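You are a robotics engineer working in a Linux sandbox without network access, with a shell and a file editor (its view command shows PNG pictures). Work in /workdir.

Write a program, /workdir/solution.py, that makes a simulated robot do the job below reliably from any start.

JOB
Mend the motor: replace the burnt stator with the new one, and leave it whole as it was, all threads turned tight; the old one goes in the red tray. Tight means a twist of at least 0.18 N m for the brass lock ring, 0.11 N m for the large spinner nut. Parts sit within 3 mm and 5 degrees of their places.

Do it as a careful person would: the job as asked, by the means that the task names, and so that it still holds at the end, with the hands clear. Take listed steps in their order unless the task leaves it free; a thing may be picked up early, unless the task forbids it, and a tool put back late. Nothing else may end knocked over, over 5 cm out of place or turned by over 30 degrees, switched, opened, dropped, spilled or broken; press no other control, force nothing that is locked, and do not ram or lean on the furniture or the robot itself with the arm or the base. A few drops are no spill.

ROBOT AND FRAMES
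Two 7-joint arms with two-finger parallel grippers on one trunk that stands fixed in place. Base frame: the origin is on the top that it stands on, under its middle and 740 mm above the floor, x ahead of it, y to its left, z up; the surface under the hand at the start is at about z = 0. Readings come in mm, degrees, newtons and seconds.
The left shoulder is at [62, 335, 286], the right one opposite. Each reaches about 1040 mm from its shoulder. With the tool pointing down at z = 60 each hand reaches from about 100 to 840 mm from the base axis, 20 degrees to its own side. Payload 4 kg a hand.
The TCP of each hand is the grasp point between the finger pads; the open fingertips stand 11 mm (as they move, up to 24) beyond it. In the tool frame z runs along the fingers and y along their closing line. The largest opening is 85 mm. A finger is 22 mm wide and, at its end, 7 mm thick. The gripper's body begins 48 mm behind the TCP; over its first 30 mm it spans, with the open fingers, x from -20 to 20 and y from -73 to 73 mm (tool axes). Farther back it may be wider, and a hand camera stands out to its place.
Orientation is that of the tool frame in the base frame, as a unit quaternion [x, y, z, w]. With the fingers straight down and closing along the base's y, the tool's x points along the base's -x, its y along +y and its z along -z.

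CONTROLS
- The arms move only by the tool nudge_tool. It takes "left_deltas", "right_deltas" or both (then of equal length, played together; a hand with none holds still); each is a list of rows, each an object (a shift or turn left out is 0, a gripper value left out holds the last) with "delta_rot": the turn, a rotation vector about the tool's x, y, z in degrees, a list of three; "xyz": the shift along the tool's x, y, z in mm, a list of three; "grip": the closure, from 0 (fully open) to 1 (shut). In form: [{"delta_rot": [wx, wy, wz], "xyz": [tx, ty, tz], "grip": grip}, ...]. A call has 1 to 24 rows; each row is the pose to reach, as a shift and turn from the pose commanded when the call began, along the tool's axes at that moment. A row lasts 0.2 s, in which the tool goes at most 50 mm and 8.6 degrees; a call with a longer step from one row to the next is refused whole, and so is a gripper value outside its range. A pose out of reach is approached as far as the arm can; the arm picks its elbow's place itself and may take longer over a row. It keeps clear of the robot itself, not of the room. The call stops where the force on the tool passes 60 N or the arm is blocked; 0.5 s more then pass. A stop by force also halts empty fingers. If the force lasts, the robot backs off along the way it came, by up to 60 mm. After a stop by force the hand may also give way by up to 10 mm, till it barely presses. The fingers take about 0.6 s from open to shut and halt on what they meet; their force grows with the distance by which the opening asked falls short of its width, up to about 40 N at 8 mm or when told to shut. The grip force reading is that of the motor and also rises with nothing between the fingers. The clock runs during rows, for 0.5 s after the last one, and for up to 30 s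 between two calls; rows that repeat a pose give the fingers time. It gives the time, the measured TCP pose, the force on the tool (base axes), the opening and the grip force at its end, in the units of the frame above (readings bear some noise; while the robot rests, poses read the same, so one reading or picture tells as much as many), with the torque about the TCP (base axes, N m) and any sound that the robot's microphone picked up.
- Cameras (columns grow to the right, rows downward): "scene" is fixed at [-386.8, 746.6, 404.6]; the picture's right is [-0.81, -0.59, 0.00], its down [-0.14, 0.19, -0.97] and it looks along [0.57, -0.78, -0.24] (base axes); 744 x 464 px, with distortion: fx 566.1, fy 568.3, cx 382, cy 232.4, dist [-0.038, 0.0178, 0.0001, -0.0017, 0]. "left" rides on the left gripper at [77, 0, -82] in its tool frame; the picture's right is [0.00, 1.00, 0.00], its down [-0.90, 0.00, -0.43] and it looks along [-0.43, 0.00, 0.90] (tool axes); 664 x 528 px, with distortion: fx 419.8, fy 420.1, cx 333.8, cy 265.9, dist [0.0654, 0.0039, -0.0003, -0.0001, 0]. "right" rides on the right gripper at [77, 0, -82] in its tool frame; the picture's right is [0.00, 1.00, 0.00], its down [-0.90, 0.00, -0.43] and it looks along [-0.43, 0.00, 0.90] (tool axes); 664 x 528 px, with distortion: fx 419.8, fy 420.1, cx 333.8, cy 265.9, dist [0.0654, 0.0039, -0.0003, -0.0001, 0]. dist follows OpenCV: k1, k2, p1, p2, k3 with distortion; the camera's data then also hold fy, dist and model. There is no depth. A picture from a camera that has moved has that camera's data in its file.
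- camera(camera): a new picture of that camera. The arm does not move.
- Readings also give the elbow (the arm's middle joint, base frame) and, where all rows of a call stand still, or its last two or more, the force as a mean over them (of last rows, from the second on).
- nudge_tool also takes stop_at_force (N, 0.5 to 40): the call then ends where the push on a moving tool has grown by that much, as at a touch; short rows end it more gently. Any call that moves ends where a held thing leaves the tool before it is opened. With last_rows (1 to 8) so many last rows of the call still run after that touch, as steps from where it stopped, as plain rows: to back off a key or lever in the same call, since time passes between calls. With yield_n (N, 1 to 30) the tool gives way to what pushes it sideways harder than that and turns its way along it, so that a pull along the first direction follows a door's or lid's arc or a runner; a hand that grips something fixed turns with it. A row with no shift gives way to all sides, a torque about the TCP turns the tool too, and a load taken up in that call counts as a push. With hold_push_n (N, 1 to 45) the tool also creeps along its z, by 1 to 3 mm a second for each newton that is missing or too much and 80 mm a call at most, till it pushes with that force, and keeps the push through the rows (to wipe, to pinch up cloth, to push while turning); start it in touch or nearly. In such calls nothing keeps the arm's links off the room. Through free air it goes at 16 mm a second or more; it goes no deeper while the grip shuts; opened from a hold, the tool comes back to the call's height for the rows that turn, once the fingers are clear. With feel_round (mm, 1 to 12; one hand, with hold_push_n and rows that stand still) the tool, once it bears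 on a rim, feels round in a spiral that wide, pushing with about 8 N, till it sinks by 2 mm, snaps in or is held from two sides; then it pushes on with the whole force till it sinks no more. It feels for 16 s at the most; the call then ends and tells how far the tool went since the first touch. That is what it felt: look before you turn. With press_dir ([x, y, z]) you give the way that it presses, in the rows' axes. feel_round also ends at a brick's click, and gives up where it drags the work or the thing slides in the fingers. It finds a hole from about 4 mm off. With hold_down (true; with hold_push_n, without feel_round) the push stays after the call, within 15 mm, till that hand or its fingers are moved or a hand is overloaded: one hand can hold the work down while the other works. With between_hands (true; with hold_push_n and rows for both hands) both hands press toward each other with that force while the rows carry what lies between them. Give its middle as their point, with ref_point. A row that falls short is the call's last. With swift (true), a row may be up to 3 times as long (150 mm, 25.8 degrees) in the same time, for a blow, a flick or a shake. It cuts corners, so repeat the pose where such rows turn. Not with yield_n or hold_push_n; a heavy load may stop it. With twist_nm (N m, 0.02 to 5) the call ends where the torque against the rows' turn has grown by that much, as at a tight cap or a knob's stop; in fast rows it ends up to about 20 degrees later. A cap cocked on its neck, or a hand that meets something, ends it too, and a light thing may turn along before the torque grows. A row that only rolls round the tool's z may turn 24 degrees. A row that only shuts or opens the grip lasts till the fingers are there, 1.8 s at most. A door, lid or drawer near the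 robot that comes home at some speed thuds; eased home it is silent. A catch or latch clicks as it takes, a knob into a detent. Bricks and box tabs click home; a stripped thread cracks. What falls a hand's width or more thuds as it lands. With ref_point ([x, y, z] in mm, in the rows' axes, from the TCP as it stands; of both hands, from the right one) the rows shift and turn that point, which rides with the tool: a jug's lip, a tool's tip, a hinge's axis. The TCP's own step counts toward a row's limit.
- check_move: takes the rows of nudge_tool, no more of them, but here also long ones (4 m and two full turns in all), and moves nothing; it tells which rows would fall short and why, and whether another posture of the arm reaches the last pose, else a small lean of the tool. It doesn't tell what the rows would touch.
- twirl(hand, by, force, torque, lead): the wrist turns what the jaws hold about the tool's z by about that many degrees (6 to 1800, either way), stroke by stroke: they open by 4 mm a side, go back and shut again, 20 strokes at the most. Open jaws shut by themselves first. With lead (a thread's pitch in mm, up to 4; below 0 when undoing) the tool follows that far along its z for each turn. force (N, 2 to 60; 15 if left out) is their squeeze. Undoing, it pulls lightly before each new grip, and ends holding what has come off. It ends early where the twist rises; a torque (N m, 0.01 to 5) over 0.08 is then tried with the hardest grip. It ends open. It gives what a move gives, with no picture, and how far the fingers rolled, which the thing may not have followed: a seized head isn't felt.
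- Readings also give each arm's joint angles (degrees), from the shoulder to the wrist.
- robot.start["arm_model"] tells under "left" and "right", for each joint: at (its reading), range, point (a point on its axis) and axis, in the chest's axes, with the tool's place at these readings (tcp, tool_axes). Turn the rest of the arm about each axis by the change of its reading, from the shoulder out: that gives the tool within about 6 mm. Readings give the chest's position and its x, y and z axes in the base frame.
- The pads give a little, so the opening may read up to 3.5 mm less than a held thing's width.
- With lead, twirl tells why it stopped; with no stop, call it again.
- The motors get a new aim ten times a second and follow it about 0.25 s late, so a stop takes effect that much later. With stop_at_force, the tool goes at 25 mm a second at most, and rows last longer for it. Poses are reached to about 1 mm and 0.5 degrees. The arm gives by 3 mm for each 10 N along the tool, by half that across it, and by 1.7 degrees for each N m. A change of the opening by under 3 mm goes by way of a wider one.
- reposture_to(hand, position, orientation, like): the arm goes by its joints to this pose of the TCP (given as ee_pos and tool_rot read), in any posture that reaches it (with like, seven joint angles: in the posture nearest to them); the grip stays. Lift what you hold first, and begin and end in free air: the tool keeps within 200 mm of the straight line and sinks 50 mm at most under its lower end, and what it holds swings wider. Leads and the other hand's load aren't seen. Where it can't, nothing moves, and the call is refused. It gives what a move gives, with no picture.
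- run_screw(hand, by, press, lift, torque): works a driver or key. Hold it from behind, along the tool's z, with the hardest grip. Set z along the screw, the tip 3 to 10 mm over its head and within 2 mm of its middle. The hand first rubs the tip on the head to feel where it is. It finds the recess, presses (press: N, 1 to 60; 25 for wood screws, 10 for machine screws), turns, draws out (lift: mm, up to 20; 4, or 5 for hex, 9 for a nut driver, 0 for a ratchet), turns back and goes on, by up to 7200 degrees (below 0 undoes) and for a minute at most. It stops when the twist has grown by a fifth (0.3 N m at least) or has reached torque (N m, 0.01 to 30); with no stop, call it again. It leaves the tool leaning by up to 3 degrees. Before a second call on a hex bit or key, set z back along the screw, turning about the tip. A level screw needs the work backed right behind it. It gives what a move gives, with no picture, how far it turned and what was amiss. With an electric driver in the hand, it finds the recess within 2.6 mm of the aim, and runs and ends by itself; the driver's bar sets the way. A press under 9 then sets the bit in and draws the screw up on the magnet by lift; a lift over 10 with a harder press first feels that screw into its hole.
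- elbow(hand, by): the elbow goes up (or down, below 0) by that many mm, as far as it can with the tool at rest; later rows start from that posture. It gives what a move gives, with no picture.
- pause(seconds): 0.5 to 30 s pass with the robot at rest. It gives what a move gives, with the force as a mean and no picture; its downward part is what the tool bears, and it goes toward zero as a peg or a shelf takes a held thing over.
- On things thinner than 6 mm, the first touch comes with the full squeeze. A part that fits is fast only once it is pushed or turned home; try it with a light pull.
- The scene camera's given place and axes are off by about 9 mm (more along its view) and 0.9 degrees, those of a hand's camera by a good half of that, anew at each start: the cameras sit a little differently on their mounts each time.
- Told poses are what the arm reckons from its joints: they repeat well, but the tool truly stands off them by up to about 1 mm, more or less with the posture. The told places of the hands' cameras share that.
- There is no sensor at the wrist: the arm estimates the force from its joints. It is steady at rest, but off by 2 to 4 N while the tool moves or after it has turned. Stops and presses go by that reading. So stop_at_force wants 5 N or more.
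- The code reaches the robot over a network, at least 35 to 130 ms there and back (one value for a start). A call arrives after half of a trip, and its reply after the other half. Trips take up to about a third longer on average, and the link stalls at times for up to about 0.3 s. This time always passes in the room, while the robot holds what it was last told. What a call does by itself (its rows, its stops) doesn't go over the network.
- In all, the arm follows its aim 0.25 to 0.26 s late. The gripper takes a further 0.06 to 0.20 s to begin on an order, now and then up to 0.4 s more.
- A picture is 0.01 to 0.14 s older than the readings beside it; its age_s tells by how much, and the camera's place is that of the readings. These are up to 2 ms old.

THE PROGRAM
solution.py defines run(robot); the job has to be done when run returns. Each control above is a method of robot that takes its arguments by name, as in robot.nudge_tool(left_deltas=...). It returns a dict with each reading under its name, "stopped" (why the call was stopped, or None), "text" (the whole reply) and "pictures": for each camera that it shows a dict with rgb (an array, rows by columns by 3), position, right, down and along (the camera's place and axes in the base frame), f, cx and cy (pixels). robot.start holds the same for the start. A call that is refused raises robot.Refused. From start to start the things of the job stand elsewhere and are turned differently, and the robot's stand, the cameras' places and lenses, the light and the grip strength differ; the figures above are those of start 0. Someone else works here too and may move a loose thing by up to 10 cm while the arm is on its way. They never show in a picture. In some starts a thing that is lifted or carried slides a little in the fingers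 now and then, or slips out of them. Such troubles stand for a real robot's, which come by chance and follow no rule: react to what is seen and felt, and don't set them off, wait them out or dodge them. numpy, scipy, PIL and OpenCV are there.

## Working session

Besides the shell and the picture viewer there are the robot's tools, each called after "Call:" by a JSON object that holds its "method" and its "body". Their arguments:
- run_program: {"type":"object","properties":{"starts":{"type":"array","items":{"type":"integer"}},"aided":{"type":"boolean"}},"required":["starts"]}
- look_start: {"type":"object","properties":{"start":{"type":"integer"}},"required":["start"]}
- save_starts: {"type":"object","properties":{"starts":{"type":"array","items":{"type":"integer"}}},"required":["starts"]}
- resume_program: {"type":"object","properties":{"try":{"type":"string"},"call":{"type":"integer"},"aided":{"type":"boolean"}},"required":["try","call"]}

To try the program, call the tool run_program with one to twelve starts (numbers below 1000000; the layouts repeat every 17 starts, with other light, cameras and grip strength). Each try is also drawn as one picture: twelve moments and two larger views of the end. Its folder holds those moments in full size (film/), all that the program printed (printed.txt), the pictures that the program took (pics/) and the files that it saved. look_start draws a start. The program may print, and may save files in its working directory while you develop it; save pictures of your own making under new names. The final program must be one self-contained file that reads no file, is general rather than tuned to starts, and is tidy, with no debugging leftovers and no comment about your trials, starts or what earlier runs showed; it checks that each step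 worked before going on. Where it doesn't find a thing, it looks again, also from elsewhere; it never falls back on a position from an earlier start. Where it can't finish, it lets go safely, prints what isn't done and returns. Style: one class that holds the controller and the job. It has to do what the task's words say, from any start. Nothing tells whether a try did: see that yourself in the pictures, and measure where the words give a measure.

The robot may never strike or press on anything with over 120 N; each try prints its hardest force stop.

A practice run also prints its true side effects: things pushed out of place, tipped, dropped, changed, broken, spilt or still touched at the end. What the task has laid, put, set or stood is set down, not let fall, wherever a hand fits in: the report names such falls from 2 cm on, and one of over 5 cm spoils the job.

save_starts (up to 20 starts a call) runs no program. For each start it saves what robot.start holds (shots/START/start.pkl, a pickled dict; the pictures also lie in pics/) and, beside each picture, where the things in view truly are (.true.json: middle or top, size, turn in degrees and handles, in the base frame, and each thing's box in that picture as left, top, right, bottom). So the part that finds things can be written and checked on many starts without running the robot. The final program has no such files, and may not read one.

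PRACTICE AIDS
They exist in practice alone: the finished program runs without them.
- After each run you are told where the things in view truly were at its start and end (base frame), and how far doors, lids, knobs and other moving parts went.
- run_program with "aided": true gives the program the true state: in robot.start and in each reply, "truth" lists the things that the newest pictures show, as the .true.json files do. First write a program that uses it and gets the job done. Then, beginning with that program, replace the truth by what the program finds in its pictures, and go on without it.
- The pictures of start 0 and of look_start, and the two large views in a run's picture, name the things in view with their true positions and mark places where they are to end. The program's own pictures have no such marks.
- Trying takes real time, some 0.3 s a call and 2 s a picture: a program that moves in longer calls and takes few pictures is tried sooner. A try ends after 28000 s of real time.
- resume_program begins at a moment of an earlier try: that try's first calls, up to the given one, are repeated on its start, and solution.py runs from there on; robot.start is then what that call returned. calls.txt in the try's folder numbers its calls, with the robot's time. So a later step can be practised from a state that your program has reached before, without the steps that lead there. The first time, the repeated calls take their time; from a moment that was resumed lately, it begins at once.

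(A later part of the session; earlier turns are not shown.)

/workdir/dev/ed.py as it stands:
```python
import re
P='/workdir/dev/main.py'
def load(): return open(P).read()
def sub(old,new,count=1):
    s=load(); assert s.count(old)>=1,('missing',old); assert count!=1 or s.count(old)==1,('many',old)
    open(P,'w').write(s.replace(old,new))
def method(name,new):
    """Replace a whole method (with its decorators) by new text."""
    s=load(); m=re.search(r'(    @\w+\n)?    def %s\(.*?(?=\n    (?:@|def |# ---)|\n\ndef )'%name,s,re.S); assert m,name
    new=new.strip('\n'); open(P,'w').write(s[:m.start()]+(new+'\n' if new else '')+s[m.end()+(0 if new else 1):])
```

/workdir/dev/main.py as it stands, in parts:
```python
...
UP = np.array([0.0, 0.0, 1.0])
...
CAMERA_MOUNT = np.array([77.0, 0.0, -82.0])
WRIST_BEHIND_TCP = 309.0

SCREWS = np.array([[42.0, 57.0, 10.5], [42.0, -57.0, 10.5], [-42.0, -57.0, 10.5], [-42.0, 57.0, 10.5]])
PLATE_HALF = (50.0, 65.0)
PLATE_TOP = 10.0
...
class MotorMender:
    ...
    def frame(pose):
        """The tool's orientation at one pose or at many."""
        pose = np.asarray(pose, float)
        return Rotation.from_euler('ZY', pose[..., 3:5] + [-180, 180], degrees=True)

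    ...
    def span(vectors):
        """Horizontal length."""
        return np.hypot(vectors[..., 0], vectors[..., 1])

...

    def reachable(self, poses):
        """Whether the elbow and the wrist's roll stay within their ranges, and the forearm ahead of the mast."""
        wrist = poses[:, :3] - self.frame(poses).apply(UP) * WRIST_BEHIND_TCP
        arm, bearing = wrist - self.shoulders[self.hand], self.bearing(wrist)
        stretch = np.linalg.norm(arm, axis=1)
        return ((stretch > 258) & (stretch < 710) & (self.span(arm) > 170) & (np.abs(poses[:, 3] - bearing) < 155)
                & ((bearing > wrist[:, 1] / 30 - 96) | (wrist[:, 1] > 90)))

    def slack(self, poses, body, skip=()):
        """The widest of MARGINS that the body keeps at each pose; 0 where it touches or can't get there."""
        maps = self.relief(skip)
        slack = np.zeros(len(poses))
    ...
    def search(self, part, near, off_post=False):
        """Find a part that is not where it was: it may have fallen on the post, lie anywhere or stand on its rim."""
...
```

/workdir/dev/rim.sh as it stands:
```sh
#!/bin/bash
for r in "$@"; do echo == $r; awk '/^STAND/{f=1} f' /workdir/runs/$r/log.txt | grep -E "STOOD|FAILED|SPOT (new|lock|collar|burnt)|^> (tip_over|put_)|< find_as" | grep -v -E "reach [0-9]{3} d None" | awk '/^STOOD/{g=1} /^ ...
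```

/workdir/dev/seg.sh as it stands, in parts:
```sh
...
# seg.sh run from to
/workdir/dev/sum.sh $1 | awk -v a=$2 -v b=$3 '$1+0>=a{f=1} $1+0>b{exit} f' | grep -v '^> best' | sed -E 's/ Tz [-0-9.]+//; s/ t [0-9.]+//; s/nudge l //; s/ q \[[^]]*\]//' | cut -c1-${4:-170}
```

Call:
{"method": "run_program", "body": {"starts": [4,7,11,16,8,9], "aided": true}}

```text
start 4: the program ran to its end; ended at 909 s after 511 calls; force stops 0; side effects: none; picture: runs/032_start4/film.png
truly, at the start (base frame, mm): new stator middle [36.0, -190.0, 9.0], turned -73.0 degrees; long propeller middle [160.0, 0.0, 86.0], turned -75.0 degrees; blue washer middle [160.0, 0.0, 93.0], turned -90.0 degrees; rotor bell middle [160.0, 0.0, 71.0], turned -90.0 degrees; large spinner nut middle [160.0, 0.0, 108.0], turned -90.0 degrees; scrap top [405.0, 252.0, 4.0], turned 139.0 degrees; leaflet middle [443.0, -114.0, 133.0], turned -84.0 degrees; red tray middle [405.0, 252.0, 14.0], turned 139.0 degrees
truly, at the end (base frame, mm): new stator middle [160.0, 0.0, 48.0], turned -92.0 degrees; white spacer collar middle [160.0, 0.0, 60.0], turned -6.0 degrees; long propeller middle [160.0, 0.0, 86.0], turned -77.0 degrees; blue washer middle [160.0, 0.0, 93.0], turned -92.0 degrees; brass lock ring middle [160.0, 0.0, 67.0], turned -33.0 degrees; rotor bell middle [160.0, 0.0, 71.0], turned -92.0 degrees; large spinner nut middle [160.0, 0.0, 108.0], turned -91.0 degrees; burnt stator middle [408.0, 252.0, 13.0], turned 125.0 degrees; leaflet middle [443.0, -114.0, 133.0], turned -84.0 degrees; red tray middle [405.0, 252.0, 14.0], turned 139.0 degrees
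The lock ring held 0.33 N m.
The spinner nut held 0.15 N m.
The motor is mended.
calls 511 pics 84 cpu 74

start 7: the program ran to its end; ended at 651 s after 363 calls; force stops 0; side effects: none; picture: runs/032_start7/film.png
truly, at the start (base frame, mm): new stator middle [21.0, -212.0, 9.0], turned 48.0 degrees; long propeller middle [160.0, 0.0, 86.0], turned -75.0 degrees; blue washer middle [160.0, 0.0, 93.0], turned -90.0 degrees; rotor bell middle [160.0, 0.0, 71.0], turned -90.0 degrees; large spinner nut middle [160.0, 0.0, 108.0], turned -90.0 degrees; scrap top [438.0, 409.0, 4.0], turned -162.0 degrees; leaflet middle [370.0, 14.0, 133.0], turned -96.0 degrees; red tray middle [438.0, 409.0, 14.0], turned -162.0 degrees
truly, at the end (base frame, mm): new stator middle [160.0, 0.0, 48.0], turned -151.0 degrees; white spacer collar middle [160.0, 0.0, 60.0], turned -135.0 degrees; long propeller middle [160.0, 0.0, 86.0], turned -77.0 degrees; blue washer middle [160.0, 0.0, 93.0], turned -92.0 degrees; brass lock ring middle [160.0, 0.0, 67.0], turned -107.0 degrees; rotor bell middle [160.0, 0.0, 71.0], turned -92.0 degrees; large spinner nut middle [160.0, 0.0, 108.0], turned -92.0 degrees; leaflet middle [370.0, 14.0, 133.0], turned -96.0 degrees
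The lock ring held 0.24 N m.
The spinner nut held 0.15 N m.
The motor is mended.
calls 363 pics 55 cpu 48

start 11: the program ran to its end; ended at 623 s after 353 calls; force stops 0; side effects: none; picture: runs/032_start11/film.png
truly, at the start (base frame, mm): new stator middle [37.0, -120.0, 9.0], turned 7.0 degrees; long propeller middle [110.0, 50.0, 86.0], turned -75.0 degrees; blue washer middle [110.0, 50.0, 93.0], turned -90.0 degrees; rotor bell middle [110.0, 50.0, 71.0], turned -90.0 degrees; large spinner nut middle [110.0, 50.0, 108.0], turned -90.0 degrees; scrap top [471.0, 409.0, 4.0], turned 153.0 degrees; purple stock bin middle [450.0, 630.0, 35.0], turned -86.0 degrees; leaflet middle [349.0, 66.0, 133.0], turned -73.0 degrees; red tray middle [471.0, 409.0, 14.0], turned 153.0 degrees
truly, at the end (base frame, mm): new stator middle [110.0, 50.0, 48.0], turned -96.0 degrees; white spacer collar middle [100.0, -146.0, 12.0], turned 158.0 degrees; long propeller middle [214.0, -22.0, 49.0], turned -75.0 degrees; blue washer middle [214.0, -22.0, 56.0], turned -90.0 degrees; brass lock ring middle [150.0, -103.0, 5.0], turned -146.0 degrees; rotor bell middle [214.0, -22.0, 34.0], turned -90.0 degrees; large spinner nut middle [214.0, -22.0, 71.0], turned -90.0 degrees; burnt stator middle [470.0, 408.0, 13.0], turned 30.0 degrees; scrap top [471.0, 409.0, 4.0], turned 153.0 degrees; leaflet middle [349.0, 66.0, 133.0], turned -73.0 degrees
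Stopped: the arm was stopped on its way. Not done: fit the collar, fit the lock ring, tighten the lock ring, fit the rotor, tighten the spinner nut.
calls 353 pics 56 cpu 53

start 16: the program ran to its end; ended at 571 s after 335 calls; force stops 0; side effects: none; picture: runs/032_start16/film.png
truly, at the start (base frame, mm): new stator middle [84.0, -185.0, 9.0], turned -66.0 degrees; long propeller middle [110.0, 50.0, 86.0], turned -75.0 degrees; blue washer middle [110.0, 50.0, 93.0], turned -90.0 degrees; rotor bell middle [110.0, 50.0, 71.0], turned -90.0 degrees; large spinner nut middle [110.0, 50.0, 108.0], turned -90.0 degrees; scrap top [330.0, 383.0, 4.0], turned -175.0 degrees; leaflet middle [291.0, 64.0, 133.0], turned -85.0 degrees; red tray middle [330.0, 383.0, 14.0], turned -175.0 degrees; purple stock bin middle [450.0, 630.0, 35.0], turned -86.0 degrees
truly, at the end (base frame, mm): new stator middle [110.0, 50.0, 48.0], turned -63.0 degrees; long propeller middle [150.0, -85.0, 49.0], turned -105.0 degrees; blue washer middle [150.0, -85.0, 56.0], turned -120.0 degrees; brass lock ring middle [150.0, -246.0, 5.0], turned 154.0 degrees; rotor bell middle [150.0, -85.0, 34.0], turned -121.0 degrees; large spinner nut middle [150.0, -85.0, 71.0], turned -121.0 degrees; leaflet middle [291.0, 64.0, 133.0], turned -85.0 degrees
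Stopped: the arm was stopped on its way. Not done: fit the lock ring, tighten the lock ring, fit the rotor, tighten the spinner nut.
calls 335 pics 51 cpu 46

start 8: the program ran to its end; ended at 792 s after 448 calls; force stops 0; side effects: none; picture: runs/032_start8/film.png
truly, at the start (base frame, mm): new stator middle [119.0, -231.0, 9.0], turned -96.0 degrees; long propeller middle [160.0, 0.0, 86.0], turned -75.0 degrees; brass lock ring middle [160.0, 0.0, 67.0], turned -90.0 degrees; rotor bell middle [160.0, 0.0, 71.0], turned -90.0 degrees; large spinner nut middle [160.0, 0.0, 108.0], turned -90.0 degrees; burnt stator middle [160.0, 0.0, 48.0], turned -90.0 degrees; scrap top [358.0, 402.0, 4.0], turned 176.0 degrees; leaflet middle [397.0, -32.0, 133.0], turned -93.0 degrees; red tray middle [358.0, 402.0, 14.0], turned 176.0 degrees
truly, at the end (base frame, mm): new stator middle [159.0, 0.0, 48.0], turned 145.0 degrees; white spacer collar middle [160.0, 0.0, 60.0], turned -111.0 degrees; long propeller middle [160.0, 0.0, 86.0], turned -76.0 degrees; blue washer middle [160.0, 0.0, 93.0], turned -91.0 degrees; brass lock ring middle [160.0, 0.0, 67.0], turned -54.0 degrees; rotor bell middle [160.0, 0.0, 71.0], turned -91.0 degrees; large spinner nut middle [160.0, 0.0, 108.0], turned -91.0 degrees; leaflet middle [397.0, -32.0, 133.0], turned -93.0 degrees
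The lock ring held 0.34 N m.
The spinner nut held 0.15 N m.
The motor is mended.
calls 448 pics 71 cpu 59

start 9: the program ran to its end; ended at 754 s after 438 calls; force stops 0; side effects: none; picture: runs/032_start9/film.png
truly, at the start (base frame, mm): new stator middle [-6.0, -244.0, 9.0], turned -9.0 degrees; long propeller middle [110.0, 50.0, 86.0], turned -75.0 degrees; blue washer middle [110.0, 50.0, 93.0], turned -90.0 degrees; rotor bell middle [110.0, 50.0, 71.0], turned -90.0 degrees; large spinner nut middle [110.0, 50.0, 108.0], turned -90.0 degrees; scrap top [382.0, 353.0, 4.0], turned 131.0 degrees; leaflet middle [355.0, 14.0, 133.0], turned -96.0 degrees; red tray middle [382.0, 353.0, 14.0], turned 131.0 degrees; purple stock bin middle [450.0, 630.0, 35.0], turned -86.0 degrees
truly, at the end (base frame, mm): new stator middle [110.0, 50.0, 48.0], turned -172.0 degrees; white spacer collar middle [109.0, 50.0, 60.0], turned -172.0 degrees; long propeller middle [110.0, 50.0, 86.0], turned -77.0 degrees; blue washer middle [110.0, 50.0, 93.0], turned -92.0 degrees; brass lock ring middle [110.0, 50.0, 67.0], turned 148.0 degrees; rotor bell middle [110.0, 50.0, 71.0], turned -92.0 degrees; large spinner nut middle [110.0, 50.0, 108.0], turned -92.0 degrees; burnt stator middle [383.0, 353.0, 13.0], turned -54.0 degrees; leaflet middle [355.0, 14.0, 133.0], turned -96.0 degrees
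The lock ring held 0.28 N m.
The spinner nut held 0.15 N m.
The motor is mended.
calls 438 pics 59 cpu 53
```

```bash
cd /workdir; dev/rim.sh 032_start{4,7,11,16,8,9} | grep -v -E "reach 8 |put_aside" | sed -E 's/exp \[[^]]*\] //' | cut -c1-110; grep -l "hardest press" runs/032*/log.txt; for s in 11 16; do echo; grep -v -E "^[<>] best|SPOT" runs/032_start$s/log.txt | tail -17 | sed -E 's/ Tz [-0-9.]+//; s/ t [0-9.]+//; s/nudge l //; s/ F \[[^]]*\]//; s/left hand out of reach, approached as far as the arm can://' | cut -c1-200; done
```

```text
== 032_start4
STOOD burnt stator
< find_askew [241.1 177.8 0. ]
> tip_over burnt stator
 29 reach 14 d [-1.2 1.2] true ([282, 120, 9], 0, tilt, 180, yaw, 125)
 30 reach 14 d [-0.1 0.4] true ([282, 120, 9], 0, tilt, 180, yaw, 125)
> put_in_tray
STOOD new stator
< find_askew [ 140.2 -186.6 0. ]
> tip_over new stator
 48 reach 14 d None true ([260, 112, 9], 0, tilt, 0, yaw, -97)
 49 reach 251 d [-66.8 38. ] true ([260, 112, 9], 0, tilt, 0, yaw, -97)
 49 reach 10 d [-0. -0.] true ([260, 112, 9], 0, tilt, 0, yaw, -97)
 50 reach 14 d [ 1. -0.7] true ([260, 112, 9], 0, tilt, 0, yaw, -97)
> put_on_post
STOOD lock ring
< find_askew [ 177. -151. 0.]
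> tip_over lock ring
 75 reach 14 d [-0.6 -1.5] true ([165, -115, 5], 0, tilt, 0, yaw, -9)
 76 reach 14 d [0. 0.1] true ([165, -115, 5], 0, tilt, 0, yaw, -9)
> put_on_post
== 032_start7
STOOD new stator
< find_askew [ 48. -109.8 0. ]
> tip_over new stator
 34 reach 14 d [3.3 1.8] true ([146, -240, 9], 0, tilt, 180, yaw, -89)
 35 reach 14 d [ 0.1 -0.2] true ([146, -240, 9], 0, tilt, 180, yaw, -89)
> put_on_post
== 032_start11
STOOD burnt stator
< find_askew [ 193. -182. 0.]
> tip_over burnt stator
 29 reach 14 d [-2.6 0.1] true ([208, -174, 9], 0, tilt, 180, yaw, -90)
 30 reach 14 d [0.2 0.3] true ([208, -174, 9], 0, tilt, 180, yaw, -90)
> put_in_tray
STOOD new stator
< find_askew [ 146.6 -173.2 0. ]
> tip_over new stator
 48 reach 14 d [-1.6 -1.7] true ([208, -178, 9], 0, tilt, 180, yaw, -65)
 49 reach 14 d [ 0.6 -0.4] true ([208, -178, 9], 0, tilt, 180, yaw, -65)
> put_on_post
STOOD collar
== 032_start16
STOOD burnt stator
< find_askew [ 254.2 -241.9 0. ]
> tip_over burnt stator
 29 reach 14 d [ 4.3 -5.7] true ([238, -247, 13], -1, tilt, 168, yaw, -67)
 30 reach 14 d [-0.2 0. ] true ([238, -247, 13], -1, tilt, 168, yaw, -67)
> put_in_tray
== 032_start8
STOOD burnt stator
< find_askew [ 43.2 -123.2 0. ]
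> tip_over burnt stator
 29 reach 14 d [-2.6 -1.1] true ([50, -147, 9], 0, tilt, 0, yaw, -67)
 30 reach 14 d [ 0.2 -0.2] true ([50, -147, 9], 0, tilt, 0, yaw, -67)
> put_in_tray
STOOD new stator
< find_askew [ 173. -255.3 0. ]
> tip_over new stator
 48 reach 14 d [ 1.2 -3.2] true ([43, -131, 9], 0, tilt, 180, yaw, 126)
 49 reach 14 d [-0.3 -0. ] true ([43, -131, 9], 0, tilt, 180, yaw, 126)
> put_on_post
== 032_start9
STOOD burnt stator
< find_askew [ 158. -199. 0.]
> tip_over burnt stator
 29 reach 14 d [-0.5 0.8] true ([209, 78, 9], 0, tilt, 0, yaw, -175)
 30 reach 14 d [-0.1 -0.6] true ([209, 78, 9], 0, tilt, 0, yaw, -175)
> put_in_tray

338 1  [113.3, -125.7, 149.7] az -115.1 gap 85.3 gf 0.1 q [56, 27, -6, 133, 75, -34, -27]
339 3  [112.8, -125.9, 157.7] az -110.2 gap 85.3 gf 0.1 q [59, 22, -9, 131, 86, -22, -48]
340 4  [112.6, -125.4, 175.4] az -99.2 gap 85.3 gf 0.1 q [98, 18, 25, 119, 143, -28, -126]
341 4  [112.6, -126.5, 192.5] az -88.0 gap 85.3 gf 0.1 q [115, 27, 45, 102, 154, -54, -151]
342 3  [112.9, -126.4, 200.8] az -83.5 gap 85.3 gf 0.1 q [118, 33, 54, 94, 151, -67, -153]
343 camera pic 55
344 14  [112.5, -126.0, 200.4] az -52.0 gap 85.3 gf 0.0 q [124, 40, 69, 95, 141, -73, -175]  row 5 (row 5: the arm would meet the robot's body; short by 0.0 mm and 3.0 degrees)
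345 3  [112.5, -125.6, 230.1] az -52.1 gap 85.3 gf 0.1 q [126, 39, 74, 92, 142, -78, -175]
346 elbow l 0 {'by': 300} [112.5, -125.5, 229.8] az -52.1 gap 85.3 gf 0.1 q [126, 39, 74, 92, 142, -78, -175]  row 1
347 10  [112.5, -125.6, 229.9] az -52.1 gap 85.3 gf 0.0 q [126, 39, 74, 92, 142, -78, -175]  row 1 (row 1: the arm would meet the robot's body; short by 3.0 mm and 7.0 degrees)
348 3  [112.3, -125.6, 260.3] az -52.1 gap 85.3 gf 0.1 q [127, 39, 78, 88, 142, -83, -176]
349 elbow l 0 {'by': 300} [112.3, -125.5, 260.1] az -52.1 gap 85.3 gf 0.1 q [127, 39, 78, 88, 142, -83, -176]  row 1
350 10  [112.3, -125.7, 260.0] az -52.1 gap 85.3 gf 0.0 q [127, 40, 79, 88, 141, -84, -175]  row 1 (row 1: the arm would meet the robot's body; short by 6.0 mm and 6.0 degrees)
351 3  [112.6, -126.6, 289.9] az -51.6 gap 85.3 gf 0.0 q [128, 40, 82, 84, 141, -90, -176]
352 elbow l 0 {'by': 300} [112.4, -126.6, 289.8] az -51.6 gap 85.3 gf 0.0 q [128, 40, 82, 84, 141, -90, -176]  row 1
> withdraw
353 2  [112.4, -126.6, 289.8] az -51.6 gap 85.3 gf 0.0 q [128, 40, 82, 84, 141, -90, -176]

322 7  [160.9, -246.9, 109.5] az 175.3 gap 40.0 gf 0.0 q [60, 67, -5, 47, 147, -93, -52]
323 camera pic 50
< put_aside True
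> pick_loose lock ring
324 6  [158.1, -242.8, 109.7] az -154.3 gap 40.0 gf 0.0 q [60, 50, -1, 81, 135, -61, -60]
325 11  [156.4, -237.1, 110.2] az -92.6 gap 40.0 gf 0.1 q [96, 38, 28, 101, 134, -32, -126]
326 10  [155.9, -238.2, 109.8] az -58.0 gap 40.0 gf 0.0 q [108, 47, 46, 88, 142, -50, -175]  row 7 (row 7: the arm would meet the robot's body; short by 1.0 mm and 9.0 degrees)
327 3  [156.3, -238.5, 112.9] az -58.1 gap 40.0 gf 0.0 q [108, 47, 46, 87, 143, -52, -176]  row 1 (row 1: the arm would meet the robot's body; short by 11.0 mm and 2.0 degrees)
328 elbow l 0 {'by': 300} [156.3, -238.6, 113.0] az -58.1 gap 40.0 gf 0.0 q [108, 47, 46, 87, 143, -52, -176]  row 1
329 8  [156.3, -238.6, 113.0] az -58.1 gap 40.0 gf 0.1 q [108, 47, 46, 87, 143, -52, -176]  row 1 (row 1: the arm would meet the robot's body; short by 1.0 mm and 7.0 degrees)
330 3  [155.0, -238.3, 120.9] az -58.1 gap 40.0 gf 0.1 q [109, 47, 48, 85, 142, -56, -175]  row 1 (row 1: the arm would meet the robot's body; short by 7.0 mm and 1.0 degrees)
331 elbow l 0 {'by': 300} [155.2, -238.3, 121.0] az -58.1 gap 40.0 gf 0.0 q [108, 47, 48, 85, 142, -56, -175]  row 1
332 8  [155.3, -238.3, 121.0] az -58.1 gap 40.0 gf 0.1 q [108, 47, 48, 85, 142, -56, -175]  row 1 (row 1: the arm would meet the robot's body; short by 2.0 mm and 7.0 degrees)
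333 3  [155.2, -238.3, 121.0] az -58.1 gap 40.0 gf 0.1 q [108, 47, 48, 85, 142, -56, -175]  row 1 (row 1: the arm would meet the robot's body; short by 15.0 mm and 2.0 degrees)
334 elbow l 0 {'by': 300} [155.3, -238.3, 121.0] az -58.1 gap 40.0 gf 0.0 q [108, 47, 48, 85, 142, -56, -175]  row 1
> withdraw
335 7  [155.5, -237.7, 183.6] az -58.2 gap 40.0 gf 0.0 q [112, 45, 56, 81, 142, -65, -175]  row 3 (row 3: the arm would meet the robot's body; short by 7.0 mm and 0.0 degrees)
```

```bash
cd /workdir/dev; export OMP_NUM_THREADS=1; cat > /tmp/p.py <<'E'
import sys; sys.path.insert(0,'/workdir/dev')
from ed import *
method('reachable','''    def reachable(self, poses):
        """Whether the elbow and the wrist's roll stay within their ranges, the wrist bent
        the same way as always, and the forearm ahead of the mast."""
        fingers = self.frame(poses).apply(UP)
        wrist = poses[:, :3] - fingers * WRIST_BEHIND_TCP
        arm, bearing = wrist - self.shoulders[self.hand], self.bearing(wrist)
        stretch = np.linalg.norm(arm, axis=1)
        bend = ((stretch ** 2 + FOREARM ** 2 - UPPER_ARM ** 2) / (2 * FOREARM) - (fingers * arm).sum(1)) / stretch
        return ((stretch > 258) & (stretch < 710) & (self.span(arm) > 170) & (np.abs(poses[:, 3] - bearing) < 155)
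                & (bend > 0.1) & ((bearing > wrist[:, 1] / 30 - 96) | (wrist[:, 1] > 90)))
''')
sub("WRIST_BEHIND_TCP = 309.0\n","WRIST_BEHIND_TCP = 309.0\nFOREARM = 314.0\nUPPER_ARM = 421.0\n")
E
python3 /tmp/p.py; cat main.py wrap.py e6.py > ../solution.py; cat mc.py; cat e5.py; time python3 sim.py 0
```

```text
"""Move the part that is about to be picked, and see whether the planning still gets through."""
from sim import *
import io,contextlib,copy
class S(Sim):
    def transfer(s,part,put):
        if put==s.put_on_post: s.states.append((part.name,[copy.deepcopy(p) for p in s.parts],s.at.copy(),s.axes,dict(s.robot.r),s.rotor_grip))
        return super().transfer(part,put)
def job(s):
    f=Fake(pickle.load(open(f'/workdir/shots/{s}/start.pkl','rb'))); m=S(f); f.m=m; m.L=layout(s); m.puts=[]; m.snap=None; m.notes=[]; m.states=[]
    o=io.StringIO()
    with contextlib.redirect_stdout(o): m.run()
    out=[f'{s} '+o.getvalue().splitlines()[-1][:60]+' '.join(f'{n}{p}' for n,p in m.puts[:3])+' '+'; '.join(m.notes)]; g=np.random.default_rng(s); tally=[]
    for name,parts,at,axes,r,rg in m.states:
        for k in range(N):
            for p,q in zip(m.parts,parts): vars(p).update(copy.deepcopy(vars(q)))
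            m.at,m.axes,f.r,m.rotor_grip,m.held,m.gap=at.copy(),axes,dict(r),rg,None,50
            part=next(p for p in m.parts if p.name==name); h=m.relief([name,'bracket'])[0]; room=ndimage.distance_transform_edt((h==0)&m.bare)*2+2
            for _ in range(500):
                q=part.foot+m.turned([g.uniform(50,100),0,0],g.uniform(0,360)); pts=[q]
                if part is m.rotor: pts=[q+m.turned([a,0,0],part.yaw) for a in (-80,-40,0,40,80)]
                if all(room[tuple(((p[:2]-MAP_CORNER)/2).astype(int))]>part.radius+8 for p in pts): break
            else: continue
            part.foot=q; m.notes=[]
            try:
                if k<FULL: Sim.transfer(m,part,m.put_on_post)
                else:
                    pose,gap=m.plan_grip(part)
                    if abs(pose[4])>11 or gap<m.opening(part): Sim.transfer(m,part,m.put_on_post)
                tally.append((name,1))
            except RuntimeError as e: out.append(f'   {name} {q[:2]} {e}'); tally.append((name,0))
    return out,tally
N,FULL=10,1
if __name__=='__main__':
    from multiprocessing import Pool
    from collections import Counter
    cv2.setNumThreads(0)
    with Pool(2) as P: R=P.map(job,[int(a) for a in sys.argv[1:]] or range(17),1)
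    for o,_ in R: print('\n'.join(o))
    print(sorted(Counter(sum([t for _,t in R],[])).items()))

_plan = MotorMender.plan_grip
def forced(s, part):
    k = int(round(s.motor.centre[1] / 50))
    s.tries = getattr(s, 'tries', {}); n = s.tries[part.name] = s.tries.get(part.name, 0) + 1
    if k == -2 and s.leaflet.centre[0] < 250 or part is s.rotor or n > 1: return _plan(s, part)
    tilt, off = ({'new stator': (-35, 0), 'collar': (-30, 8), 'lock ring': (20, -4)} if k == 0 else {'new stator': (20, 4), 'collar': (-20, 4), 'lock ring': (-40, 8)}).get(part.name, (0, 0))
    gap = s.opening(part) - 6
    s.robot.say('FORCED', part.name, tilt, off)
    try: return s.best_pose(s.grasp_poses(part, s.headings(part.foot, 5), [tilt], [off]), s.hand_points(gap), 'x', [part.name]), gap
    except RuntimeError: s.robot.say('no room'); return _plan(s, part)
MotorMender.plan_grip = forced
0 The motor is mended. cpu 22 n 151 zmax 126 roto[198.  26.] lock[ 166. -230.] coll[ 230. -198.] 
1 The motor is mended. cpu 21 n 152 zmax 126 roto[166.  58.] lock[  54. -150.] coll[ 166. -230.] 
2 The motor is mended. cpu 21 n 152 zmax 126 roto[262. -86.] lock[  54. -150.] coll[ 150. -230.] 
3 The motor is mended. cpu 22 n 151 zmax 126 roto[262. -22.] lock[ 182. -118.] coll[ 102. -118.] 
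4 The motor is mended. cpu 22 n 152 zmax 126 roto[262. -22.] lock[ 166. -118.] coll[246. 138.] 
5 The motor is mended. cpu 21 n 151 zmax 126 roto[262. -86.] lock[  54. -150.] coll[ 166. -214.] 
6 The motor is mended. cpu 21 n 176 zmax 126 roto[214. -38.] lock[ 118. -166.] coll[  38. -166.] grip the new stator:14 tilt -10; fit the new stator:14 tilt -10
7 The motor is mended. cpu 21 n 154 zmax 126 roto[ 166. -118.] lock[214. 106.] coll[  86. -150.] 
8 The motor is mended. cpu 22 n 154 zmax 126 roto[ 182. -118.] lock[230. 122.] coll[ 102. -150.] 
9 The motor is mended. cpu 20 n 183 zmax 126 roto[182. -70.] lock[  86. -134.] coll[  22. -150.] grip the new stator:14 tilt -10; fit the new stator:14 tilt -10
10 The motor is mended. cpu 21 n 151 zmax 126 roto[198.  26.] lock[  54. -150.] coll[ 214. -230.] 
11 The motor is mended. cpu 22 n 181 zmax 215 roto[214. -22.] lock[ 150. -102.] coll[ 102. -166.] 
12 The motor is mended. cpu 21 n 152 zmax 126 roto[278.  -6.] lock[ 166. -118.] coll[ 230. -118.] 
13 The motor is mended. cpu 20 n 156 zmax 160 roto[134.  74.] lock[ 102. -214.] coll[ 134. -182.] set the collar down:6; set the burnt stator down:14 tilt -6; grip the new stator:14 tilt -10; fit the new stator:36 tilt -10
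14 The motor is mended. cpu 19 n 152 zmax 126 roto[ 262. -214.] lock[182. -70.] coll[ 198. -326.] 
15 The motor is mended. cpu 21 n 151 zmax 126 roto[ 262. -134.] lock[ 166. -230.] coll[198.  26.] 
16 The motor is mended. cpu 21 n 183 zmax 215 roto[150. -86.] lock[  22. -134.] coll[ 182. -230.] 
real	3m11.916s
user	5m55.195s
sys	0m4.521s
```

Call:
{"method": "run_program", "body": {"starts": [11,16,3,10], "aided": true}}

```text
start 11: the program ran to its end; ended at 943 s after 552 calls; force stops 0; side effects: none; picture: runs/033_start11/film.png
truly, at the start (base frame, mm): new stator middle [37.0, -120.0, 9.0], turned 7.0 degrees; long propeller middle [110.0, 50.0, 86.0], turned -75.0 degrees; blue washer middle [110.0, 50.0, 93.0], turned -90.0 degrees; rotor bell middle [110.0, 50.0, 71.0], turned -90.0 degrees; large spinner nut middle [110.0, 50.0, 108.0], turned -90.0 degrees; scrap top [471.0, 409.0, 4.0], turned 153.0 degrees; purple stock bin middle [450.0, 630.0, 35.0], turned -86.0 degrees; leaflet middle [349.0, 66.0, 133.0], turned -73.0 degrees; red tray middle [471.0, 409.0, 14.0], turned 153.0 degrees
truly, at the end (base frame, mm): new stator middle [110.0, 50.0, 48.0], turned -2.0 degrees; white spacer collar middle [110.0, 50.0, 60.0], turned 157.0 degrees; long propeller middle [110.0, 50.0, 86.0], turned -76.0 degrees; blue washer middle [110.0, 50.0, 93.0], turned -91.0 degrees; brass lock ring middle [110.0, 50.0, 67.0], turned -170.0 degrees; rotor bell middle [110.0, 50.0, 71.0], turned -91.0 degrees; large spinner nut middle [110.0, 50.0, 108.0], turned -90.0 degrees; burnt stator middle [471.0, 407.0, 13.0], turned 30.0 degrees; scrap top [471.0, 409.0, 4.0], turned 153.0 degrees; leaflet middle [349.0, 66.0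, 133.0], turned -73.0 degrees
The lock ring held 0.36 N m.
The spinner nut held 0.15 N m.
The motor is mended.
calls 552 pics 85 cpu 73

start 16: the program ran to its end; ended at 492 s after 283 calls; force stops 0; side effects: none; picture: runs/033_start16/film.png
truly, at the start (base frame, mm): new stator middle [84.0, -185.0, 9.0], turned -66.0 degrees; long propeller middle [110.0, 50.0, 86.0], turned -75.0 degrees; blue washer middle [110.0, 50.0, 93.0], turned -90.0 degrees; rotor bell middle [110.0, 50.0, 71.0], turned -90.0 degrees; large spinner nut middle [110.0, 50.0, 108.0], turned -90.0 degrees; scrap top [330.0, 383.0, 4.0], turned -175.0 degrees; leaflet middle [291.0, 64.0, 133.0], turned -85.0 degrees; red tray middle [330.0, 383.0, 14.0], turned -175.0 degrees; purple stock bin middle [450.0, 630.0, 35.0], turned -86.0 degrees
truly, at the end (base frame, mm): new stator middle [110.0, 50.0, 48.0], turned -63.0 degrees; white spacer collar middle [181.0, -213.0, 3.0], turned -30.0 degrees; long propeller middle [149.0, -86.0, 49.0], turned -105.0 degrees; blue washer middle [149.0, -86.0, 56.0], turned -120.0 degrees; brass lock ring middle [22.0, -133.0, 5.0], turned 155.0 degrees; rotor bell middle [149.0, -86.0, 34.0], turned -120.0 degrees; large spinner nut middle [149.0, -86.0, 71.0], turned -120.0 degrees; leaflet middle [291.0, 64.0, 133.0], turned -85.0 degrees
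Stopped: there is no room to set the collar down. Not done: fit the collar, fit the lock ring, tighten the lock ring, fit the rotor, tighten the spinner nut.
calls 283 pics 42 cpu 42

start 3: the program ran to its end; ended at 606 s after 337 calls; force stops 0; side effects: none; picture: runs/033_start3/film.png
truly, at the start (base frame, mm): new stator middle [148.0, -181.0, 9.0], turned 175.0 degrees; long propeller middle [160.0, 0.0, 86.0], turned -75.0 degrees; blue washer middle [160.0, 0.0, 93.0], turned -90.0 degrees; brass lock ring middle [160.0, 0.0, 67.0], turned -90.0 degrees; rotor bell middle [160.0, 0.0, 71.0], turned -90.0 degrees; large spinner nut middle [160.0, 0.0, 108.0], turned -90.0 degrees; burnt stator middle [160.0, 0.0, 48.0], turned -90.0 degrees; scrap top [353.0, 284.0, 4.0], turned 175.0 degrees; leaflet middle [422.0, -13.0, 133.0], turned -83.0 degrees; red tray middle [353.0, 284.0, 14.0], turned 175.0 degrees
truly, at the end (base frame, mm): new stator middle [160.0, 0.0, 48.0], turned -128.0 degrees; white spacer collar middle [122.0, -117.0, 12.0], turned -88.0 degrees; long propeller middle [262.0, -71.0, 49.0], turned -75.0 degrees; blue washer middle [262.0, -71.0, 56.0], turned -90.0 degrees; brass lock ring middle [229.0, 121.0, 5.0], turned 1.0 degrees; rotor bell middle [262.0, -71.0, 34.0], turned -90.0 degrees; large spinner nut middle [262.0, -71.0, 71.0], turned -90.0 degrees; burnt stator middle [354.0, 286.0, 13.0], turned -58.0 degrees; scrap top [353.0, 284.0, 4.0], turned 175.0 degrees; leaflet middle [422.0, -13.0, 133.0], turned -83.0 degrees; red tray middle [353.0, 284.0, 14.0], turned 175.0 degrees
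Stopped: there is no room to grip the collar. Not done: fit the collar, fit the lock ring, tighten the lock ring, fit the rotor, tighten the spinner nut.
calls 337 pics 60 cpu 57

start 10: the program ran to its end; ended at 741 s after 406 calls; force stops 0; side effects: none; picture: runs/033_start10/film.png
truly, at the start (base frame, mm): long propeller middle [160.0, -100.0, 86.0], turned -75.0 degrees; blue washer middle [160.0, -100.0, 93.0], turned -90.0 degrees; rotor bell middle [160.0, -100.0, 71.0], turned -90.0 degrees; large spinner nut middle [160.0, -100.0, 108.0], turned -90.0 degrees; scrap top [441.0, 161.0, 4.0], turned 178.0 degrees; red tray middle [441.0, 161.0, 14.0], turned 178.0 degrees; leaflet middle [365.0, -228.0, 133.0], turned -95.0 degrees; orange wire reel middle [530.0, -660.0, 25.0], turned -90.0 degrees
truly, at the end (base frame, mm): new stator middle [160.0, -100.0, 48.0], turned -55.0 degrees; white spacer collar middle [159.0, -100.0, 60.0], turned -10.0 degrees; long propeller middle [198.0, 25.0, 49.0], turned -75.0 degrees; blue washer middle [198.0, 25.0, 56.0], turned -90.0 degrees; brass lock ring middle [160.0, -100.0, 68.0], turned 71.0 degrees; rotor bell middle [198.0, 25.0, 34.0], turned -90.0 degrees; large spinner nut middle [198.0, 25.0, 71.0], turned -90.0 degrees; leaflet middle [365.0, -228.0, 133.0], turned -95.0 degrees
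Stopped: the lock ring did not get tight. Not done: tighten the lock ring, fit the rotor, tighten the spinner nut.
calls 406 pics 55 cpu 49
```

```bash
cd /workdir; dev/rim.sh 033_start{11,3,10} | grep -v -E "reach 8 |put_aside" | sed -E 's/exp \[[^]]*\] //' | cut -c1-110; grep -l "hardest press" runs/033*/log.txt; grep -E "SPOT (lock|collar)" runs/033_start{11,10}/log.txt | grep "reach 3 " | cut -c1-200;  awk '/^> tighten_ring/{f=1} f' runs/033_start10/log.txt | grep -E "twist|heard" | sed -E 's/ t [0-9.]+//; s/nudge l //; s/ q \[[^]]*\]//' | cut -c1-190
```

```text
== 033_start11
STOOD burnt stator
< find_askew [ 192. -182. 0.]
> tip_over burnt stator
 29 reach 14 d [-2.2 1.8] true ([209, -172, 9], 0, tilt, 180, yaw, -90)
 30 reach 14 d [ 0.1 -0.3] true ([209, -172, 9], 0, tilt, 180, yaw, -90)
> put_in_tray
STOOD new stator
< find_askew [ 190. -195. 0.]
> tip_over new stator
 48 reach 14 d [-2. 0.] true ([209, -174, 9], 0, tilt, 0, yaw, 29)
 49 reach 14 d [ 0.4 -0.3] true ([209, -174, 9], 0, tilt, 0, yaw, 29)
> put_on_post
STOOD lock ring
< find_askew [ 193. -182. 0.]
> tip_over lock ring
 76 reach 14 d [-1.8 0.1] true ([161, -115, 5], 0, tilt, 0, yaw, -158)
 77 reach 14 d [-0.1 -0.2] true ([161, -115, 5], 0, tilt, 0, yaw, -158)
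> put_on_post
== 033_start3
STOOD burnt stator
< find_askew [ 207. -136. 0.]
> tip_over burnt stator
 29 reach 14 d [ 2.6 -2.8] true ([92, -132, 9], 0, tilt, 0, yaw, -28)
 30 reach 14 d [-0.3 -0.1] true ([92, -132, 9], 0, tilt, 0, yaw, -28)
> put_in_tray
STOOD new stator
< find_askew [ 206.7 -194.1 0. ]
> tip_over new stator
 48 reach 14 d [-0.5 -1.4] true ([114, -138, 9], 0, tilt, 0, yaw, -169)
 49 reach 14 d [-0.5 -0.1] true ([114, -138, 9], 0, tilt, 0, yaw, -169)
> put_on_post
STOOD collar
 59 reach 400 d [ 66.2 237. ] true ([122, -117, 12], -5, tilt, 90, yaw, -88)
 59 reach 10 d [-0.5 -2.1] true ([122, -117, 12], -5, tilt, 90, yaw, -88)
== 033_start10
STOOD lock ring
< find_askew [ 228. -214. 0.]
 50 reach 252 d [53. 49.8] true ([126, -180, 5], 0, tilt, 180, yaw, 159)
 50 reach 10 d [0.2 0.2] true ([126, -180, 5], 0, tilt, 180, yaw, 159)
 51 reach 14 d [ 0.1 -0.4] true ([126, -180, 5], 0, tilt, 180, yaw, 159)
> put_on_post
runs/033_start11/log.txt:   SPOT collar pic 59 exp [109.6  50.6  57. ] reach 3 d [-0.8 -0.3] true ([110.0, 50.0, 60.0], 57.0, 'tilt', 0, 'yaw', 157.0)
runs/033_start11/log.txt:   SPOT lock ring pic 80 exp [109.6  50.6  66. ] reach 3 d [-0.  -0.2] true ([110.0, 50.0, 70.0], 66.0, 'tilt', 0, 'yaw', -150.0)
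runs/033_start10/log.txt:   SPOT collar pic 35 exp [160.1 -99.4  57. ] reach 3 d [ 0.7 -0.2] true ([160.0, -100.0, 60.0], 57.0, 'tilt', 0, 'yaw', 170.0)
runs/033_start10/log.txt:   SPOT lock ring pic 54 exp [160.1 -99.4  66. ] reach 3 d [ 1.  -1.4] true ([160.0, -100.0, 68.0], 63.0, 'tilt', 180, 'yaw', 170.0)
329 10 {'twist_nm': 0.25} [160.7, -99.8, 90.0] az -132.4 F [-2.2, -0.9, 2.0] Tz 0.01 gap 26.0 gf 37.3
333 10 {'twist_nm': 0.25} [160.1, -99.9, 89.9] az -132.4 F [-4.1, 0.3, 1.9] Tz -0.3 gap 24.0 gf 37.0
337 10 {'twist_nm': 0.25} [160.2, -99.6, 89.5] az -132.0 F [-2.7, 0.8, 3.2] Tz -0.01 gap 25.6 gf 37.1
341 10 {'twist_nm': 0.25} [159.9, -99.7, 89.5] az -132.4 F [-2.2, -0.1, 1.7] Tz -0.07 gap 25.6 gf 36.8
345 10 {'twist_nm': 0.25} [160.2, -99.7, 89.5] az -131.9 F [-2.5, 0.0, 2.8] Tz 0.01 gap 24.0 gf 36.8
349 10 {'twist_nm': 0.25} [160.3, -99.5, 89.3] az -132.4 F [-4.2, -0.4, 2.8] Tz -0.21 gap 25.6 gf 36.2
353 10 {'twist_nm': 0.25} [159.8, -100.0, 88.6] az -132.1 F [-1.9, -0.3, 3.2] Tz -0.13 gap 25.6 gf 36.8
357 10 {'twist_nm': 0.25} [159.4, -99.7, 88.1] az -132.5 F [-1.4, -0.2, 2.8] Tz 0.03 gap 24.0 gf 36.6
361 22 {'twist_nm': 0.25} [159.5, -99.6, 88.3] az -132.4 F [-2.1, -0.1, 3.7] Tz -0.19 gap 25.6 gf 37.3
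365 22 {'twist_nm': 0.25} [160.4, -99.4, 87.7] az -131.8 F [-3.3, 0.2, 1.4] Tz -0.11 gap 25.6 gf 36.7
369 22 {'twist_nm': 0.25} [160.2, -99.5, 88.0] az -132.1 F [-3.1, -0.5, 2.3] Tz -0.08 gap 24.0 gf 37.0
373 22 {'twist_nm': 0.25} [160.2, -99.4, 88.1] az -131.8 F [-2.2, 1.3, 2.8] Tz 0.06 gap 25.6 gf 37.1
377 22 {'twist_nm': 0.25} [160.2, -99.5, 88.1] az -132.1 F [-1.8, -0.4, 2.6] Tz -0.24 gap 25.6 gf 36.3
381 22 {'twist_nm': 0.25} [160.7, -99.5, 87.7] az -132.0 F [-1.8, -0.8, 0.6] Tz -0.11 gap 24.0 gf 36.3
385 22 {'twist_nm': 0.25} [160.2, -99.6, 87.7] az -132.1 F [-2.3, -1.4, 1.9] Tz 0.01 gap 25.6 gf 36.8
389 22 {'twist_nm': 0.25} [160.0, -99.4, 87.5] az -132.0 F [-2.1, 1.1, -1.1] Tz 0.04 gap 25.6 gf 36.9
393 22 {'twist_nm': 0.25} [160.1, -99.6, 87.8] az -132.4 F [-0.5, 0.1, 2.0] Tz -0.14 gap 24.0 gf 36.9
397 22 {'twist_nm': 0.25} [159.9, -100.0, 88.4] az -105.0 F [-1.5, -1.7, 1.7] Tz 0.14 gap 25.6 gf 36.4 stopped in row 17 (left hand): the torque grew by the amount asked; the commanded pose 
> twist_held lock ring 
< twist_held -0.01999999999999999
402 22 {'twist_nm': 0.25} [160.1, -100.0, 88.0] az -131.8 F [-4.1, -2.1, 1.3] Tz -0.02 gap 24.0 gf 36.2
```

```bash
cd /workdir; cat > dev/slips.py <<'E'
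import glob,re,os,sys
n=0;full=0
for f in sorted(glob.glob('/workdir/runs/*/log.txt')):
    run=f.split('/')[-2]
    if run<(sys.argv[1] if len(sys.argv)>1 else '0'): continue
    L=open(f).read().splitlines(); cur=None; full+=any('transfer collar' in l for l in L)
    for i,l in enumerate(L):
        if l.startswith('> transfer'): cur=' '.join(l.split()[2:-1])
        if 'held thing left' in l:
            pos=re.search(r't [\d.]+ (\[[^]]*\])',l).group(1); gap=re.search(r'gap (\S+)',l).group(1)
            t=next((re.search(r'true (.*)',x).group(1) for x in L[i:] if f'SPOT {cur}' in x and 'true (' in x),None)
            print(run,cur,'call',l.split()[0],pos,'gap',gap,'->',t, 'thud' if 'thud' in l else '')
print(full,'runs')
E
python3 dev/slips.py
```

```text
022_start22 burnt stator call 105 [353.8, 176.5, 67.3] gap 0.0 -> ([316.0, 123.0, 9.0], 0.0, 'tilt', 0, 'yaw', -111.0) 
022_start29 burnt stator call 103 [159.5, 0.3, 103.5] gap 0.0 -> ([160.0, 0.0, 48.0], 39.0, 'tilt', 0, 'yaw', -89.0) 
022_start29 burnt stator call 116 [273.8, 184.5, 68.1] gap 0.0 -> ([254.0, 150.0, 9.0], 0.0, 'tilt', 0, 'yaw', -99.0) 
024_start22 new stator call 122 [214.9, -269.2, 47.1] gap 0.0 -> ([213.0, -267.0, 9.0], 0.0, 'tilt', 0, 'yaw', 27.0) 
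024_start31 collar call 92 [60.0, -151.7, 46.8] gap 0.0 -> ([89.0, -160.0, 3.0], 0.0, 'tilt', 0, 'yaw', -119.0) 
024_start31 collar call 151 [159.5, -199.0, 107.1] gap 0.0 -> ([85.0, -178.0, 3.0], 0.0, 'tilt', 0, 'yaw', -106.0) 
024_start40 new stator call 145 [109.4, -142.8, 48.8] gap 0.0 -> ([101.0, -175.0, 9.0], 0.0, 'tilt', 0, 'yaw', -138.0) 
027_start52 burnt stator call 106 [266.6, 130.2, 68.7] gap 0.0 -> ([250.0, 93.0, 9.0], 0.0, 'tilt', 0, 'yaw', -139.0) 
027_start56 lock ring call 79 [95.0, -134.2, 62.9] gap 0.0 -> ([121.0, -124.0, 22.0], 5.0, 'tilt', 90, 'yaw', -22.0) 
028_start56 new stator call 122 [160.1, -99.4, 105.1] gap 0.0 -> ([238.0, -124.0, 9.0], 0.0, 'tilt', 180, 'yaw', 160.0) 
030_start3 collar call 245 [251.2, -91.1, 41.4] gap 0.0 -> ([270.0, -65.0, 12.0], -5.0, 'tilt', 90, 'yaw', -60.0) 
031_start9 burnt stator call 143 [172.8, -225.2, 60.8] gap 0.0 -> None 
032_start4 collar call 314 [220.1, -123.3, 62.8] gap 0.0 -> ([229.0, -119.0, 3.0], 0.0, 'tilt', 0, 'yaw', 38.0) 
032_start9 lock ring call 298 [107.6, -144.3, 54.2] gap 0.0 -> ([108.0, -140.0, 5.0], 0.0, 'tilt', 0, 'yaw', -165.0) 
033_start10 burnt stator call 124 [282.2, 84.2, 75.6] gap 0.0 -> ([278.0, 73.0, 9.0], 0.0, 'tilt', 0, 'yaw', -5.0) 
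033_start10 lock ring call 289 [69.5, -152.0, 48.5] gap 0.0 -> ([126.0, -180.0, 5.0], 0.0, 'tilt', 180, 'yaw', 159.0) 
90 runs
```

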